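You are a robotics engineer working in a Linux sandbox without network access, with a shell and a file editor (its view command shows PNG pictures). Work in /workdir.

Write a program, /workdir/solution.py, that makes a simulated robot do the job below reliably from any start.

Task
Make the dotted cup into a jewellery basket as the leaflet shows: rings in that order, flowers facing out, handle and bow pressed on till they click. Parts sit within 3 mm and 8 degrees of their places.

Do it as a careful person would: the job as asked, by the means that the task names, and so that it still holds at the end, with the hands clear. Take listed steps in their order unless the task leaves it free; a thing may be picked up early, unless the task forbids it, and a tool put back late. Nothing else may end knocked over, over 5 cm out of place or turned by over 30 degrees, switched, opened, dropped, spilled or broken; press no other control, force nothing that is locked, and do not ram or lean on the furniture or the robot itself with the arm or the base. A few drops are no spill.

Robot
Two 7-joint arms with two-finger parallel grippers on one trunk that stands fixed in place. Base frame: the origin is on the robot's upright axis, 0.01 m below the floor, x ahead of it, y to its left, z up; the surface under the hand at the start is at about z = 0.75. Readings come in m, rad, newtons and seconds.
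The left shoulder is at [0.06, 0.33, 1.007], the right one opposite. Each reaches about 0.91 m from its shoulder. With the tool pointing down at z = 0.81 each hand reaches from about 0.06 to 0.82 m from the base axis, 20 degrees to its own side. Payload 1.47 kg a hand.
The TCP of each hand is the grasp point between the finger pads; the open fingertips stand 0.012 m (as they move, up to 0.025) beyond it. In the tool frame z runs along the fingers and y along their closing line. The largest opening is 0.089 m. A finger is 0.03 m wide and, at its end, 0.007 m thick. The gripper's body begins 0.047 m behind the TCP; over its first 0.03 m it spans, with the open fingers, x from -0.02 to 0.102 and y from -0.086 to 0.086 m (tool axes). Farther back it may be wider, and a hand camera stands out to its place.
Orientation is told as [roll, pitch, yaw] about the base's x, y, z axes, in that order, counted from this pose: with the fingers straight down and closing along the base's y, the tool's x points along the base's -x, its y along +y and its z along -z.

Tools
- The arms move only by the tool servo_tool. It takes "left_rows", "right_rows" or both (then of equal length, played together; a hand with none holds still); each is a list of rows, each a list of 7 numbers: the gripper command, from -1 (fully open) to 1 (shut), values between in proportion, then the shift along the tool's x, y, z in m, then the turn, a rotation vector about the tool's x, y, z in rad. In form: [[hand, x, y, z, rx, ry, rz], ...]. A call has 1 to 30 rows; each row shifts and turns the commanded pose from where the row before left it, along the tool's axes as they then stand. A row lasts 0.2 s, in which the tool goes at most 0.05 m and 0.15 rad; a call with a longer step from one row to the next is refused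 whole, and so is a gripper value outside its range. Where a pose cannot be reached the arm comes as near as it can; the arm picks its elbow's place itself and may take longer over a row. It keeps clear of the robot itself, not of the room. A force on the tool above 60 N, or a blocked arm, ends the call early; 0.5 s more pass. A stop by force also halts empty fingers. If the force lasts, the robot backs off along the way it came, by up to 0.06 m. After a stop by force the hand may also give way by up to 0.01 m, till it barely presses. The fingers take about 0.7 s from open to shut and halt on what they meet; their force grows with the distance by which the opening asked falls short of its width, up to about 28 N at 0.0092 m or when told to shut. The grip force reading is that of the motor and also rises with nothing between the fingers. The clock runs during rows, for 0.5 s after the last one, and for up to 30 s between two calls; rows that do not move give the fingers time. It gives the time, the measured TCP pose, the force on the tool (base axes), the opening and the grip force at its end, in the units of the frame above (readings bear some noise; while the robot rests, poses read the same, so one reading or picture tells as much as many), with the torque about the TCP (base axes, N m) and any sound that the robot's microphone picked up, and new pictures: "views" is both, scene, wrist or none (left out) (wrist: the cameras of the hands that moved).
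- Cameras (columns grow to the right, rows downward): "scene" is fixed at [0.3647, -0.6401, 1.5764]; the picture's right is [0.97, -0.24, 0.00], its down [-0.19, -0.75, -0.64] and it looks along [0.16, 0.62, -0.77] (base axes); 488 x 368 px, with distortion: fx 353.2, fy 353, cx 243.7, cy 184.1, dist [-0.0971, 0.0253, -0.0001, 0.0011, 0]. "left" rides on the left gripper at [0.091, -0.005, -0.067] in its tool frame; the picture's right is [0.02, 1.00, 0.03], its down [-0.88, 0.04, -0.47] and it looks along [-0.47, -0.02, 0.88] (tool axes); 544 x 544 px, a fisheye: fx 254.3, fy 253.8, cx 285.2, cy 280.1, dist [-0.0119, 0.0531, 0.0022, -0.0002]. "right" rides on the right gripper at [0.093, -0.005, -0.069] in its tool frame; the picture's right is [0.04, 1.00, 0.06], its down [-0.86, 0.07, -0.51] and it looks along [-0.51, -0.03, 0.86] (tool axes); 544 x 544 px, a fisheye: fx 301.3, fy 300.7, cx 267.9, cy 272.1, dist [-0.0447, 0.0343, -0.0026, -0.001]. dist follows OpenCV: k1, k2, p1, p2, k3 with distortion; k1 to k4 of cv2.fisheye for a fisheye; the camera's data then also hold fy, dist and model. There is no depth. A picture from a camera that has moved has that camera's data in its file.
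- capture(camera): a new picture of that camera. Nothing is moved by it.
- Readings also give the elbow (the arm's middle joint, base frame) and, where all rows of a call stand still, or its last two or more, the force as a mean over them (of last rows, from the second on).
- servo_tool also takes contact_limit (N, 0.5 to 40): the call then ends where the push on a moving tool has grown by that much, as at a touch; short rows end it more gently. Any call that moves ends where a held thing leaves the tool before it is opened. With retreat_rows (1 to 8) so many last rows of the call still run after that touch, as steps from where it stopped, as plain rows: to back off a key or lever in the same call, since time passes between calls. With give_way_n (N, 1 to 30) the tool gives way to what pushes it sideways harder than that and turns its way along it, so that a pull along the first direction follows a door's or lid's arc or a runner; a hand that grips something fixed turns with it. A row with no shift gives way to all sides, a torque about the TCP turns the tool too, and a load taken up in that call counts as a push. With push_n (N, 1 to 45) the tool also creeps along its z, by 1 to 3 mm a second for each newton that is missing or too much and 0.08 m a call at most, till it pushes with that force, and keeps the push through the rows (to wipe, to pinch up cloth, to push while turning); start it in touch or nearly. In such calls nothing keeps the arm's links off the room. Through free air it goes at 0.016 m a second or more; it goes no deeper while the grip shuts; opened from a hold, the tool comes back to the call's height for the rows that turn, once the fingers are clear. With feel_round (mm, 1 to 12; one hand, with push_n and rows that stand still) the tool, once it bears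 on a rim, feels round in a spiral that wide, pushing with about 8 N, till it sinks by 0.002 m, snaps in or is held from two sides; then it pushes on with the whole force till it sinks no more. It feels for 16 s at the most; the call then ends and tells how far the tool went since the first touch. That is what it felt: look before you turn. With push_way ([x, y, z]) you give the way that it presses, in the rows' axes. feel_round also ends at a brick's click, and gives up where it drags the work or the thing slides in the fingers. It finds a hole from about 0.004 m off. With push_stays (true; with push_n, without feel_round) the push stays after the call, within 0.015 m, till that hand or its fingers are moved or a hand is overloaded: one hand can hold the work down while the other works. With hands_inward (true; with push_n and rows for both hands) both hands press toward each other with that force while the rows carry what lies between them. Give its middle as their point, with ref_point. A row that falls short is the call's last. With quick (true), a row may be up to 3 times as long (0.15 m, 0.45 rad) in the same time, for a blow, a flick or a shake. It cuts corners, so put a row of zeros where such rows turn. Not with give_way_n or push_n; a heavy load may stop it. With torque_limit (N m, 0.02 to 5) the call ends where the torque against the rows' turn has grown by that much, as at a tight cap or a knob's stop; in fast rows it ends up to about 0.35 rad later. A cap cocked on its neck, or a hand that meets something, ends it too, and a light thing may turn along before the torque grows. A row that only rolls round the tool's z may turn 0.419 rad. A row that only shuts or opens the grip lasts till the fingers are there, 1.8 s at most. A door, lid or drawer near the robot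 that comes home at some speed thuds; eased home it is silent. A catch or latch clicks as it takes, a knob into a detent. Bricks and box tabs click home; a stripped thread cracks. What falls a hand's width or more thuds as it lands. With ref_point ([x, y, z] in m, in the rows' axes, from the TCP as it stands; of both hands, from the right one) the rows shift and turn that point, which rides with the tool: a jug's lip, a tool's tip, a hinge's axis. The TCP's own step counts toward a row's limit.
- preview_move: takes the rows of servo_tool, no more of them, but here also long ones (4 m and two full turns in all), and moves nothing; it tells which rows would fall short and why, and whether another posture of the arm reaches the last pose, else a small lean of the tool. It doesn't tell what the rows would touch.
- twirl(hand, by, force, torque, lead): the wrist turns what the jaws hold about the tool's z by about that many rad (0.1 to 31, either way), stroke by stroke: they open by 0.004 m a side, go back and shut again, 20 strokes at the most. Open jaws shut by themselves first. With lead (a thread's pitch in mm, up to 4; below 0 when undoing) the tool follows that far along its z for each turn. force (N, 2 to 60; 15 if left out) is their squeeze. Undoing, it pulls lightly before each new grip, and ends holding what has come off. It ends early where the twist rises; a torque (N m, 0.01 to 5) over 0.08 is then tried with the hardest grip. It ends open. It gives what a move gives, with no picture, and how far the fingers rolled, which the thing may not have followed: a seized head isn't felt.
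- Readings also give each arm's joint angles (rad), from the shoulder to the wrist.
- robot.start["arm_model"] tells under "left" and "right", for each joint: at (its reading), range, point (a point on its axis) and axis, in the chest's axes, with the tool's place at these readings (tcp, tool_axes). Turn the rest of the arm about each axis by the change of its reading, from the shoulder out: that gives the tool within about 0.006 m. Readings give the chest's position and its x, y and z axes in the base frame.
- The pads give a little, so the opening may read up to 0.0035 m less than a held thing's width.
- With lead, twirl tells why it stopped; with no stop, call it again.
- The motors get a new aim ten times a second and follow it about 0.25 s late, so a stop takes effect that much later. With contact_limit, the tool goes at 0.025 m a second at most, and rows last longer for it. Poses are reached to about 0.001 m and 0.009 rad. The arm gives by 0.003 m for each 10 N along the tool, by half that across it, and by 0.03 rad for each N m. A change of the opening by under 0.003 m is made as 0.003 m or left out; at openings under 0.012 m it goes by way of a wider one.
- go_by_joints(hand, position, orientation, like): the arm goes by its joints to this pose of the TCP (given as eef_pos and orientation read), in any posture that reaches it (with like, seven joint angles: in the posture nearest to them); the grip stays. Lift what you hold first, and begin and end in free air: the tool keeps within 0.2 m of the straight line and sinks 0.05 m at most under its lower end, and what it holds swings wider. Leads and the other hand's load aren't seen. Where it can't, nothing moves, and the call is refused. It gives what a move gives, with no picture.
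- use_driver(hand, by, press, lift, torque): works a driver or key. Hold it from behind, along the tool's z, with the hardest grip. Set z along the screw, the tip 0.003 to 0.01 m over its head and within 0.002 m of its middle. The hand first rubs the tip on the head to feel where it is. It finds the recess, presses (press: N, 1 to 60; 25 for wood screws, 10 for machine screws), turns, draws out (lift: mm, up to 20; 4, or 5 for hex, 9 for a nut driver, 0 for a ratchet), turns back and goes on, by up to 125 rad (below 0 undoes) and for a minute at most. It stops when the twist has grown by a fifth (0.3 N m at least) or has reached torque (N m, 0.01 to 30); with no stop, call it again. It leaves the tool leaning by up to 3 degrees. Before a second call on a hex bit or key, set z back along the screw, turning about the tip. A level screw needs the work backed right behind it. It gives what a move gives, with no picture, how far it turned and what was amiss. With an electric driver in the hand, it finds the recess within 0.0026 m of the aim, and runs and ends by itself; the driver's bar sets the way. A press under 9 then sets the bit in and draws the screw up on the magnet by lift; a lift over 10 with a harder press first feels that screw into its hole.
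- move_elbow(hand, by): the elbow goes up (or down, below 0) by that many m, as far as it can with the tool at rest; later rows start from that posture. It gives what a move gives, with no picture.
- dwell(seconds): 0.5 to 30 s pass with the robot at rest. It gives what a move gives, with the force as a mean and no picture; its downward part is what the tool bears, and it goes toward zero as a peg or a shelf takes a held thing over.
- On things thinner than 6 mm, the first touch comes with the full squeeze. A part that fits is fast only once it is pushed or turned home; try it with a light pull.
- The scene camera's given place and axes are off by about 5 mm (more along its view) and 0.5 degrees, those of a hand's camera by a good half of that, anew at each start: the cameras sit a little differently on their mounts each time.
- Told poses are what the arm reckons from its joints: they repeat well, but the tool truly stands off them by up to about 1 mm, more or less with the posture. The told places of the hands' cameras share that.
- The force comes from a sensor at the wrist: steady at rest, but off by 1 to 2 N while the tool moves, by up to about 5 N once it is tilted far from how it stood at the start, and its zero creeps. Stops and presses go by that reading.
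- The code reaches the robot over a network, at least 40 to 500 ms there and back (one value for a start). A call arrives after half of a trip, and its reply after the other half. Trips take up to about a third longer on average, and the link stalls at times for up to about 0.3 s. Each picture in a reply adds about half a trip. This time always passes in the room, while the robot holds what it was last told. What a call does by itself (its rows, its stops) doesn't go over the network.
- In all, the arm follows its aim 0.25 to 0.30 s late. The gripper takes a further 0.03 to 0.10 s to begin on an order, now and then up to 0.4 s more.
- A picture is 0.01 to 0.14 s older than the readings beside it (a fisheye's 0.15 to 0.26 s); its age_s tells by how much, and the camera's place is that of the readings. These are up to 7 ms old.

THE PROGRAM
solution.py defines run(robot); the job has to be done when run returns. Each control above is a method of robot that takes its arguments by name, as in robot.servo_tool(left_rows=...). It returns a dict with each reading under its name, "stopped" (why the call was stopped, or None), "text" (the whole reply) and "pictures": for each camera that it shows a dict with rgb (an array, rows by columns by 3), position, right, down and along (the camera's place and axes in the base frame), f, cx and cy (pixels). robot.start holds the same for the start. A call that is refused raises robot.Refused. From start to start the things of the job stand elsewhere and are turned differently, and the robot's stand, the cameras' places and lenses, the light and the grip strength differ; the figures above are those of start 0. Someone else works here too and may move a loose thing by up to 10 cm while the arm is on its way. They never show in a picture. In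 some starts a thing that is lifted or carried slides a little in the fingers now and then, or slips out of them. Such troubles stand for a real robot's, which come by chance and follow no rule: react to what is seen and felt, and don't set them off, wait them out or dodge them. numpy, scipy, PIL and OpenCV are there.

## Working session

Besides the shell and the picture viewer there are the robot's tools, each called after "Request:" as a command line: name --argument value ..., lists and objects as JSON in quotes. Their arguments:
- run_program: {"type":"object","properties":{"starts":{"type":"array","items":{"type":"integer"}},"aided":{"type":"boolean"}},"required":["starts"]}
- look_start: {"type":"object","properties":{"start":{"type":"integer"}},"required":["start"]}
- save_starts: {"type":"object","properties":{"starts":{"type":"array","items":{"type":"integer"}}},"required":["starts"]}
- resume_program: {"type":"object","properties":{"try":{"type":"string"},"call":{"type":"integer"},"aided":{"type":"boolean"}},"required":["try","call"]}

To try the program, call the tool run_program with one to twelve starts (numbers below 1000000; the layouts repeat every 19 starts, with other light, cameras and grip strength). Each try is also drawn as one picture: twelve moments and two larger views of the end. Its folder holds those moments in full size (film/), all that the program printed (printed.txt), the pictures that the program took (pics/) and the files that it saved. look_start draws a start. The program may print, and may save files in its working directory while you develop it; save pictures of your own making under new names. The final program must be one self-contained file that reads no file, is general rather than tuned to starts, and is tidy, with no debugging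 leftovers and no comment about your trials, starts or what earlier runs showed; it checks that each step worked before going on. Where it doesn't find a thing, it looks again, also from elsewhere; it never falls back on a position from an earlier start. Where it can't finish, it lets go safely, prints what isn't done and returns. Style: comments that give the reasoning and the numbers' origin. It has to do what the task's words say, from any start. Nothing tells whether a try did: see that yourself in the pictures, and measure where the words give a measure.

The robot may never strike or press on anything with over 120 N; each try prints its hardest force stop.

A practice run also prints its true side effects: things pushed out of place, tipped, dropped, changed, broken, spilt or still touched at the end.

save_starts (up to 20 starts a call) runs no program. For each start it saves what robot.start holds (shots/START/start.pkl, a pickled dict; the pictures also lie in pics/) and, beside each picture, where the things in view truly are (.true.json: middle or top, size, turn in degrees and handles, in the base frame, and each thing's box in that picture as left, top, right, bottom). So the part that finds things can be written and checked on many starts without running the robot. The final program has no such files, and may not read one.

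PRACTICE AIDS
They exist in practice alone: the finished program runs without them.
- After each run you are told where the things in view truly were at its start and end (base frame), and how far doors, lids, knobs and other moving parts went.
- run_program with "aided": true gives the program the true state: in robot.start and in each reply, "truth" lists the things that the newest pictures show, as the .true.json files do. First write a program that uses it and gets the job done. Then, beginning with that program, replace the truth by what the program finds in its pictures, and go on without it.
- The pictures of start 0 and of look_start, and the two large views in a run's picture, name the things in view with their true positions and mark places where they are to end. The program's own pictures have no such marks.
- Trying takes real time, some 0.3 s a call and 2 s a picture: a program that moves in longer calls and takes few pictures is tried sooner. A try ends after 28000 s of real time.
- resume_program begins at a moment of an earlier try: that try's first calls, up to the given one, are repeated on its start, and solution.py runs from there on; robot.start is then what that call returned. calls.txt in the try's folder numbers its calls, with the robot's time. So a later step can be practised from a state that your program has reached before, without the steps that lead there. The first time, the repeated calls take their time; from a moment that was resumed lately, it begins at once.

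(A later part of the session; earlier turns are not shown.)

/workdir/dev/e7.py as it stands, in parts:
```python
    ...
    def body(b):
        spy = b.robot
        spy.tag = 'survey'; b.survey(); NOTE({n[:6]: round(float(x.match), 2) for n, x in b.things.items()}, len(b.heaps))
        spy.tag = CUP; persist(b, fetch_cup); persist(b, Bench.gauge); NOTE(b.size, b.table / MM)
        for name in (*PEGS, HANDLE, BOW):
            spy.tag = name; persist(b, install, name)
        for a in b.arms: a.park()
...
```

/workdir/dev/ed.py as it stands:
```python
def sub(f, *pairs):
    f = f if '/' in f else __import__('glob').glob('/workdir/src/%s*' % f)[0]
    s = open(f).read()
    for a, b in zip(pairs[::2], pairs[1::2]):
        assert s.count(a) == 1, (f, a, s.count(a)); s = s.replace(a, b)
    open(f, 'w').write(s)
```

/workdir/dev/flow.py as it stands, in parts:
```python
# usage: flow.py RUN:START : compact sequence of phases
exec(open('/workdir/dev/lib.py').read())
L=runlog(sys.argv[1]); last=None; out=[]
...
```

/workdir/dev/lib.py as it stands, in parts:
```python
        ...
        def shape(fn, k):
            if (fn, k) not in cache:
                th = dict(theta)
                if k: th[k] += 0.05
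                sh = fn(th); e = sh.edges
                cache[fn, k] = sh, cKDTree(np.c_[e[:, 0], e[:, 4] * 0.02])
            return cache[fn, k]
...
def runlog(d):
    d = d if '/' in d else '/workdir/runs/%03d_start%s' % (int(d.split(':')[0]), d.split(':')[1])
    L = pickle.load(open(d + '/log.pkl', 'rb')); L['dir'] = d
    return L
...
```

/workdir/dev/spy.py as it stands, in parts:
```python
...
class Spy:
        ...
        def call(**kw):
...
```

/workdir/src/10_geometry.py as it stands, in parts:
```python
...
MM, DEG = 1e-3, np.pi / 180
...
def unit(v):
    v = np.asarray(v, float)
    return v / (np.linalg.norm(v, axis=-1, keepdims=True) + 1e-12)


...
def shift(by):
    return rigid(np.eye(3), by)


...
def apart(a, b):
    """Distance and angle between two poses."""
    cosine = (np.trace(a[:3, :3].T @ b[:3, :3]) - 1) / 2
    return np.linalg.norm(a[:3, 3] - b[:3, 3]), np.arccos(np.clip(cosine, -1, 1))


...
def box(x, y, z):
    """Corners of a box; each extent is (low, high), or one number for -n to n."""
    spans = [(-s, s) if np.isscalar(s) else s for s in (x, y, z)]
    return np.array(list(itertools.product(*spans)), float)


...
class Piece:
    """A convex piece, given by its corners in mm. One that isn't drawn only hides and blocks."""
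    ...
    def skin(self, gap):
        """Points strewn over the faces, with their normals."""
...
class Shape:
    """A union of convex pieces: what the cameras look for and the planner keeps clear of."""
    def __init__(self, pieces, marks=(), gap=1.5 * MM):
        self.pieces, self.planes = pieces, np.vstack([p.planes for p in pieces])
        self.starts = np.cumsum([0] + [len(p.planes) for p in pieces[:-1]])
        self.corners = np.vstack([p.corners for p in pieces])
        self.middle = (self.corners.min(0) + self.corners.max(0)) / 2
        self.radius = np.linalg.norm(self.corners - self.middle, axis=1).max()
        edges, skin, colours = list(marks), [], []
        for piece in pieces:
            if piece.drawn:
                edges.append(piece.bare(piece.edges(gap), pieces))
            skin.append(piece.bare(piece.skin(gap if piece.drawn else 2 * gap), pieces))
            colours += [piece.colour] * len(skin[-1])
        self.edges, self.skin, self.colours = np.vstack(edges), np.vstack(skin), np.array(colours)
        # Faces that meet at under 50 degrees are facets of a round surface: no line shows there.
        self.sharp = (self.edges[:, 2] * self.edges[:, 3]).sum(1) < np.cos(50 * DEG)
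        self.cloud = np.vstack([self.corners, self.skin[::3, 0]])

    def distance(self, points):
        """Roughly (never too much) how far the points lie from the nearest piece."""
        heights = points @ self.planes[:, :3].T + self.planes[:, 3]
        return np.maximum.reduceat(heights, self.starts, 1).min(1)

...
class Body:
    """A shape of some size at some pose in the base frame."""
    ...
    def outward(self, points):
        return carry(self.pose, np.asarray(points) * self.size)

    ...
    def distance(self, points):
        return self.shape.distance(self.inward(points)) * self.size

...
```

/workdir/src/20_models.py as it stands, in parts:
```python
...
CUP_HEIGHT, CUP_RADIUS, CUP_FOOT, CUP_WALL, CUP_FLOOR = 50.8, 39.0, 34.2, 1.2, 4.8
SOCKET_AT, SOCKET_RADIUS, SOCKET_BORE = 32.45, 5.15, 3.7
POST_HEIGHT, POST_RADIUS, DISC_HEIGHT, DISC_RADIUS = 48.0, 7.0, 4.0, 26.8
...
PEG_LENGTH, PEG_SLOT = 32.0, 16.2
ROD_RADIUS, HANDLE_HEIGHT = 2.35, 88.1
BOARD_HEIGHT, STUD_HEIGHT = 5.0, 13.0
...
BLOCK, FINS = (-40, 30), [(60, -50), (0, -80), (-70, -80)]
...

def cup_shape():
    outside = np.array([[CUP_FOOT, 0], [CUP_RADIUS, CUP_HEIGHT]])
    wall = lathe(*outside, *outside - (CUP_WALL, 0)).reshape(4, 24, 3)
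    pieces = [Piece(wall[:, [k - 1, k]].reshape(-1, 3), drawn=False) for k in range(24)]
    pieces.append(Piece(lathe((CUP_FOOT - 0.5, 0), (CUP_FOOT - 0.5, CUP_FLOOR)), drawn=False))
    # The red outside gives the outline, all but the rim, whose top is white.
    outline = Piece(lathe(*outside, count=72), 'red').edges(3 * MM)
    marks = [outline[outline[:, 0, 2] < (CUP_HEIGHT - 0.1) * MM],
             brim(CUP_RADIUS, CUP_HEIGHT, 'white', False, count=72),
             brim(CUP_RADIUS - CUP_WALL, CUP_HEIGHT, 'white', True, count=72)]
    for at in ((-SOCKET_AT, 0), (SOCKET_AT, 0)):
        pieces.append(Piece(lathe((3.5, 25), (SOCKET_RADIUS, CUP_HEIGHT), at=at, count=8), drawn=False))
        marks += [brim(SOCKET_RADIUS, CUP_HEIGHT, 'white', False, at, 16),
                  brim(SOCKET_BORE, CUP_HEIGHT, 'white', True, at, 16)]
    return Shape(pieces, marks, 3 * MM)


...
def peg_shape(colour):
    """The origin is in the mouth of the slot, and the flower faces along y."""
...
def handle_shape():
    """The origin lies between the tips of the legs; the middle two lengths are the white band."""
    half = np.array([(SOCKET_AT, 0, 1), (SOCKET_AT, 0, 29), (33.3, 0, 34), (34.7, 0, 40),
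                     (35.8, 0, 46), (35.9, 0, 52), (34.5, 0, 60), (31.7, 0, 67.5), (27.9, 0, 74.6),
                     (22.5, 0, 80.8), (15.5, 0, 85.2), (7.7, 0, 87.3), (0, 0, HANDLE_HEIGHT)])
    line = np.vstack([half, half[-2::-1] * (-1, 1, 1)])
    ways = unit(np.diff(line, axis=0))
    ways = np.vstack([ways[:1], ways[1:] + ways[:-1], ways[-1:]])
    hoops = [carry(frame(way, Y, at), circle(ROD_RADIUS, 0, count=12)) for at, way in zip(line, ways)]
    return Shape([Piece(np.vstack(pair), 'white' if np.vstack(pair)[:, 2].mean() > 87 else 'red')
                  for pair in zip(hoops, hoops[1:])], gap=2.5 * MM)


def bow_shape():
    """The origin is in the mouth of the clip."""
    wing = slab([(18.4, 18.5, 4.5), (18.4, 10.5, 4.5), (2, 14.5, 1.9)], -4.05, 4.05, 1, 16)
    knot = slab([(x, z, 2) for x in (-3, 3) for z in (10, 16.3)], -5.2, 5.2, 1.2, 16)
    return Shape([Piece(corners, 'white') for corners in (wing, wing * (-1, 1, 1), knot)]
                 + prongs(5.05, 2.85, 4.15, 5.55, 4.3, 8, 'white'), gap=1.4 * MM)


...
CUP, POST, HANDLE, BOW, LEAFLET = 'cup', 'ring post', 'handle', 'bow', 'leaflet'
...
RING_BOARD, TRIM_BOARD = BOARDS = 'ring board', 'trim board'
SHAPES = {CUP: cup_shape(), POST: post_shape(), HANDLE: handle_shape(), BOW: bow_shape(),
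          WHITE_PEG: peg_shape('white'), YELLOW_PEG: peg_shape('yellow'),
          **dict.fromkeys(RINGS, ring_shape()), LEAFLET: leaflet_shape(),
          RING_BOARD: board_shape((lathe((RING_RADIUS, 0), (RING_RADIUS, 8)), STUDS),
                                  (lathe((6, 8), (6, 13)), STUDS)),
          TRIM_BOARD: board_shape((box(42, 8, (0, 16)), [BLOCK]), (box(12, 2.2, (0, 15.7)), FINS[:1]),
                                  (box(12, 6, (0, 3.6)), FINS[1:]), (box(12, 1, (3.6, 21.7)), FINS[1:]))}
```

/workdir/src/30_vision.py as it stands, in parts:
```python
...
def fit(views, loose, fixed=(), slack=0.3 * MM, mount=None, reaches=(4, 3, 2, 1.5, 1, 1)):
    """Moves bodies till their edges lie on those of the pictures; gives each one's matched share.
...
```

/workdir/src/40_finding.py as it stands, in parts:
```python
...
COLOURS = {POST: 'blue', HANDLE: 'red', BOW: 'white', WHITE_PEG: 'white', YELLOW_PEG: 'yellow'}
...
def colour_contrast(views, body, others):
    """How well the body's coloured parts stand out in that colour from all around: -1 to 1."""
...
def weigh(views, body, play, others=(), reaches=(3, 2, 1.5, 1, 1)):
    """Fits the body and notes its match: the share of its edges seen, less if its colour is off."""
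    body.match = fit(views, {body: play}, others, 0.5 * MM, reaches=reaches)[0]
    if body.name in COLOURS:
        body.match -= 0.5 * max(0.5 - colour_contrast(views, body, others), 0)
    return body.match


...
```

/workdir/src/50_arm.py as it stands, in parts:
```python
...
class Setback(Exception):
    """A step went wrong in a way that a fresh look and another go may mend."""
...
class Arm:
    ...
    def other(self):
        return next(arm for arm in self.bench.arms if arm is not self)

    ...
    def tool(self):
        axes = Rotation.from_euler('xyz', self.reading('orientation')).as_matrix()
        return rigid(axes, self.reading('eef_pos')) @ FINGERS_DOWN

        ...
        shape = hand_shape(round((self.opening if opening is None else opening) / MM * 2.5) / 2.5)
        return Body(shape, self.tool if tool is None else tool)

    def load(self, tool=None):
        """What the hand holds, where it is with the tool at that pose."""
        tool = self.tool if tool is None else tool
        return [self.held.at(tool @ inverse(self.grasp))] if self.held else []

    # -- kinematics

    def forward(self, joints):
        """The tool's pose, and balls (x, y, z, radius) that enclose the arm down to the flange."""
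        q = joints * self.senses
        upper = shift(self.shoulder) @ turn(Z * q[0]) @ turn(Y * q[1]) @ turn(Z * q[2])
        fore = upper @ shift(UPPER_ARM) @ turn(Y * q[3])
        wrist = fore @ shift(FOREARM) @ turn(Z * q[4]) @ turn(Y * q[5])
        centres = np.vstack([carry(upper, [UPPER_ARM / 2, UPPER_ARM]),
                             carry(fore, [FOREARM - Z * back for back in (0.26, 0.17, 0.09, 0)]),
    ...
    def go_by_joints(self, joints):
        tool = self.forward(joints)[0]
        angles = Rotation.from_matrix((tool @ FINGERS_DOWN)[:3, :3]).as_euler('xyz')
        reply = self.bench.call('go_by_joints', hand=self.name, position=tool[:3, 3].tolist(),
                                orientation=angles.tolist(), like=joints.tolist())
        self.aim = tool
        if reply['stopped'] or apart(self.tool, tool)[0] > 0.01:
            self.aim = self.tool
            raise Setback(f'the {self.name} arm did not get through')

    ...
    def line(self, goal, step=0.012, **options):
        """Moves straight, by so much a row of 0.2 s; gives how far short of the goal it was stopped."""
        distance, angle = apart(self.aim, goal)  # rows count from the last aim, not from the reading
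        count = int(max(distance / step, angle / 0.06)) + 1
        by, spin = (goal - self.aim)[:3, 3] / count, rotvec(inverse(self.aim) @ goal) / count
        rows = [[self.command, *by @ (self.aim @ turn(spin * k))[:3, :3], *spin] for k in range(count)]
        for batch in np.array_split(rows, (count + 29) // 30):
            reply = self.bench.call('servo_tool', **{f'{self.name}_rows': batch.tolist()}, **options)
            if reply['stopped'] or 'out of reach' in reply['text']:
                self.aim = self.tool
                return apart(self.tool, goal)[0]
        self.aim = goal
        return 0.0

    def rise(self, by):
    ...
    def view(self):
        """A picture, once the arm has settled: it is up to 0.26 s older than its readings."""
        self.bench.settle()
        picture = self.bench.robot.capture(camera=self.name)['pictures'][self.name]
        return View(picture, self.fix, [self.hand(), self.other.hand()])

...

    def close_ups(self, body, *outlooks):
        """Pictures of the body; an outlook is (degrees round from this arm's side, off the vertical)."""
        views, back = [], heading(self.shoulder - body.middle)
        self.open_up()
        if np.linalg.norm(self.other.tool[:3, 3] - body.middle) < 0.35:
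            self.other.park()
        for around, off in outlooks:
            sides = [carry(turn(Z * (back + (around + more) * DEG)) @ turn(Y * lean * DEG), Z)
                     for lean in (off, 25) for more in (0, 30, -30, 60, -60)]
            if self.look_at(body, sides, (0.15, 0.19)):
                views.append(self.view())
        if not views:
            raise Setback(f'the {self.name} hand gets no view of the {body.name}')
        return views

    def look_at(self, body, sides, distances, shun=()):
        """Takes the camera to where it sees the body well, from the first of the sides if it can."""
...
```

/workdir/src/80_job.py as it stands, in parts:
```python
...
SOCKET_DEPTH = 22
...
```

```bash
cd /workdir && python3 - <<'E'
exec(open('dev/ed.py').read())
sub('10','''        self.cloud = np.vstack([self.corners, self.skin[::3, 0]])
''','''        self.cloud = np.vstack([self.corners, self.skin[::3, 0]])
        self.core = self.skin[::5, 0] - 1.2 * MM * self.skin[::5, 1]
''')
sub('20','''SOCKET_AT, SOCKET_RADIUS, SOCKET_BORE = 32.45, 5.15, 3.7''','''SOCKET_AT, SOCKET_RADIUS, SOCKET_BORE, SOCKET_DEPTH = 32.45, 5.15, 3.7, 21.0''',
'''ROD_RADIUS, HANDLE_HEIGHT = 2.35, 88.1''','''ROD_RADIUS, HANDLE_HEIGHT, CLIP_DEPTH = 2.35, 88.1, 4.6  # the last two up to the rod's middle''',
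'def cup_shape():','def cup_shape(*handle):',
'''    return Shape(pieces, marks, 3 * MM)
''','''    pieces += [Piece(p.corners / MM + Z * (CUP_HEIGHT - SOCKET_DEPTH), p.colour) for p in handle]
    return Shape(pieces, marks, 3 * MM)
''',
"""Piece(np.vstack(pair), 'white' if np.vstack(pair)[:, 2].mean() > 87 else 'red')""","""Piece(np.vstack(pair), 'band' if np.vstack(pair)[:, 2].mean() > 87 else 'red')""",
'def bow_shape():','def bow_shape(colour):',
"""[Piece(corners, 'white') for corners in (wing""","""[Piece(corners, colour) for corners in (wing""",
"""4.3, 8, 'white'), gap""","""4.3, 8, colour), gap""",
"BOW: bow_shape(),","BOW: bow_shape('white'),",
"""(box(12, 1, (3.6, 21.7)), FINS[1:]))}""","""(box(12, 1, (3.6, 21.7)), FINS[1:]))}
# Held up or on the basket, the pale parts show their shaded sides: their colour is no guide then.
ALOFT = {**SHAPES, BOW: bow_shape(''), **dict.fromkeys(PEGS, peg_shape(''))}
CUP_WITH_HANDLE = cup_shape(*SHAPES[HANDLE].pieces)""")
sub('40','''    """Fits the body and notes its match: the share of its edges seen, less if its colour is off."""
    body.match = fit(views, {body: play}, others, 0.5 * MM, reaches=reaches)[0]
    if body.name in COLOURS:
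        body.match -= 0.5 * max(0.5 - colour_contrast(views, body, others), 0)
''','''    """Fits the body and notes its match.

    That is the share of its edges that are seen, less if its colour is off or it would be sunk
    in another body. A thing in plain view gets 0.6 to 0.9, a chance likeness seldom over 0.5.
    """
    body.match = fit(views, {body: play}, others, 0.5 * MM, reaches=reaches)[0]
    if body.name in COLOURS and COLOURS[body.name] in body.shape.colours:
        body.match -= 0.5 * max(0.5 - colour_contrast(views, body, others), 0)
    core = body.outward(body.shape.core)
    if any((other.distance(core) < 0).mean() > 0.5 for other in others if other.name):
        body.match -= 0.4
''')
sub('50','''        self.aim = tool
        if reply['stopped'] or apart(self.tool, tool)[0] > 0.01:''','''        self.aim = tool
        if reply['stopped'] or apart(self.tool, tool)[0] > 0.01:''',
'''            if reply['stopped'] or 'out of reach' in reply['text']:
                self.aim = self.tool
                return apart(self.tool, goal)[0]
''','''            if reply['stopped'] or 'out of reach' in reply['text']:
                on_line = shift(unit(by) * (unit(by) @ (self.tool - goal)[:3, 3])) @ goal
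                touched = "on the row's line" in reply['text'] and angle < 0.5 * DEG
                self.aim = on_line if touched else self.tool
                return apart(self.aim, goal)[0]
''',
'''        picture = self.bench.robot.capture(camera=self.name)['pictures'][self.name]''','''        picture = self.bench.call('capture', camera=self.name)['pictures'][self.name]''',
'''    # -- kinematics
''','''    def check_hold(self):
        """Fingers that were told to shut close up at once when the thing is gone."""
        if self.held and self.opening < self.width - max(2.5 * MM, 0.3 * self.width):
            (body,), self.held, self.aim = self.load(), None, self.tool
            self.bench.things[body.name] = Body(SHAPES[body.name], body.pose, body.size, body.name)
            raise Setback(f'the {body.name} slipped out of the fingers')

    # -- kinematics
''',
'''    def close_ups(self, body, *outlooks):''','''    def close_ups(self, body, *outlooks, distances=(0.15, 0.19)):''',
'''        if np.linalg.norm(self.other.tool[:3, 3] - body.middle) < 0.35:
''','''        if np.linalg.norm([body.middle, self.tool[:3, 3]] - self.other.tool[:3, 3], axis=1).min() < 0.35:
''',
'''self.look_at(body, sides, (0.15, 0.19)):''','''self.look_at(body, sides, distances):''')
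E
python3 - <<'E'
exec(open('/workdir/dev/lib.py').read())
L=runlog('16:17')
for c in L['calls']:
    if c[0] in (432,448): print(repr(c[5]['text'][:160]),'...',repr(c[5]['text'][-400:]), c[5].keys())
E
```

```text
'time: 609.1\nleft_eef_pos: [0.3299, 0.3601, 0.9997]\nleft_orientation: [-0.002, -0.003, -0.997]\nleft_force: [0.3, 0.5, 0.0]\nleft_moment: [-0.08, 0.05, -0.01]\nleft' ... ", 1.859, -0.002, 0.946, -0.935]\nright_elbow: [0.1701, -0.237, 1.2679]\nright joints allow a turn about the tool's z of: [4.189, -2.269]\nchest position: [-0.0, 0.0001, 1.0069]\nchest axes: [[1.0, 0.0, 0.0], [0.0, 1.0, 0.0], [0.0, 0.0, 1.0]]\nstopped in row 10 (right hand): the force on the tool changed by as much as was asked; the commanded pose now lies on the row's line, as far along as the tool got" dict_keys(['stopped', 'text', 'time', 'left_eef_pos', 'left_orientation', 'left_force', 'left_moment', 'left_gripper_width', 'left_finger_force', 'left_joint angles', 'left_elbow', 'right_eef_pos', 'right_orientation', 'right_force', 'right_moment', 'right_gripper_width', 'right_finger_force', 'right_joint angles', 'right_elbow', "right joints allow a turn about the tool's z of", 'chest position', 'chest axes', 'stopped in row 10 (right hand)'])
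'time: 624.6\nleft_eef_pos: [0.3297, 0.3601, 0.9997]\nleft_orientation: [-0.002, -0.003, -0.997]\nleft_force: [0.4, 0.2, -0.4]\nleft_moment: [-0.02, 0.06, -0.02]\nlef' ... " 0.1, 9.7]\nright_moment: [-0.13, -0.02, -0.03]\nright_gripper_width: 0.0048\nright_finger_force: 26.2\nright_joint angles: [0.703, 0.328, -0.002, 1.862, -0.005, 0.934, -0.932]\nright_elbow: [0.1702, -0.237, 1.2681]\nright joints allow a turn about the tool's z of: [4.189, -2.269]\nchest position: [-0.0002, 0.0001, 1.0069]\nchest axes: [[1.0, 0.0, 0.0002], [0.0, 1.0, 0.0], [-0.0002, 0.0, 1.0]]\nheard: snap" dict_keys(['stopped', 'text', 'time', 'left_eef_pos', 'left_orientation', 'left_force', 'left_moment', 'left_gripper_width', 'left_finger_force', 'left_joint angles', 'left_elbow', 'right_eef_pos', 'right_orientation', 'right_force', 'right_moment', 'right_gripper_width', 'right_finger_force', 'right_joint angles', 'right_elbow', "right joints allow a turn about the tool's z of", 'chest position', 'chest axes', 'heard'])
```

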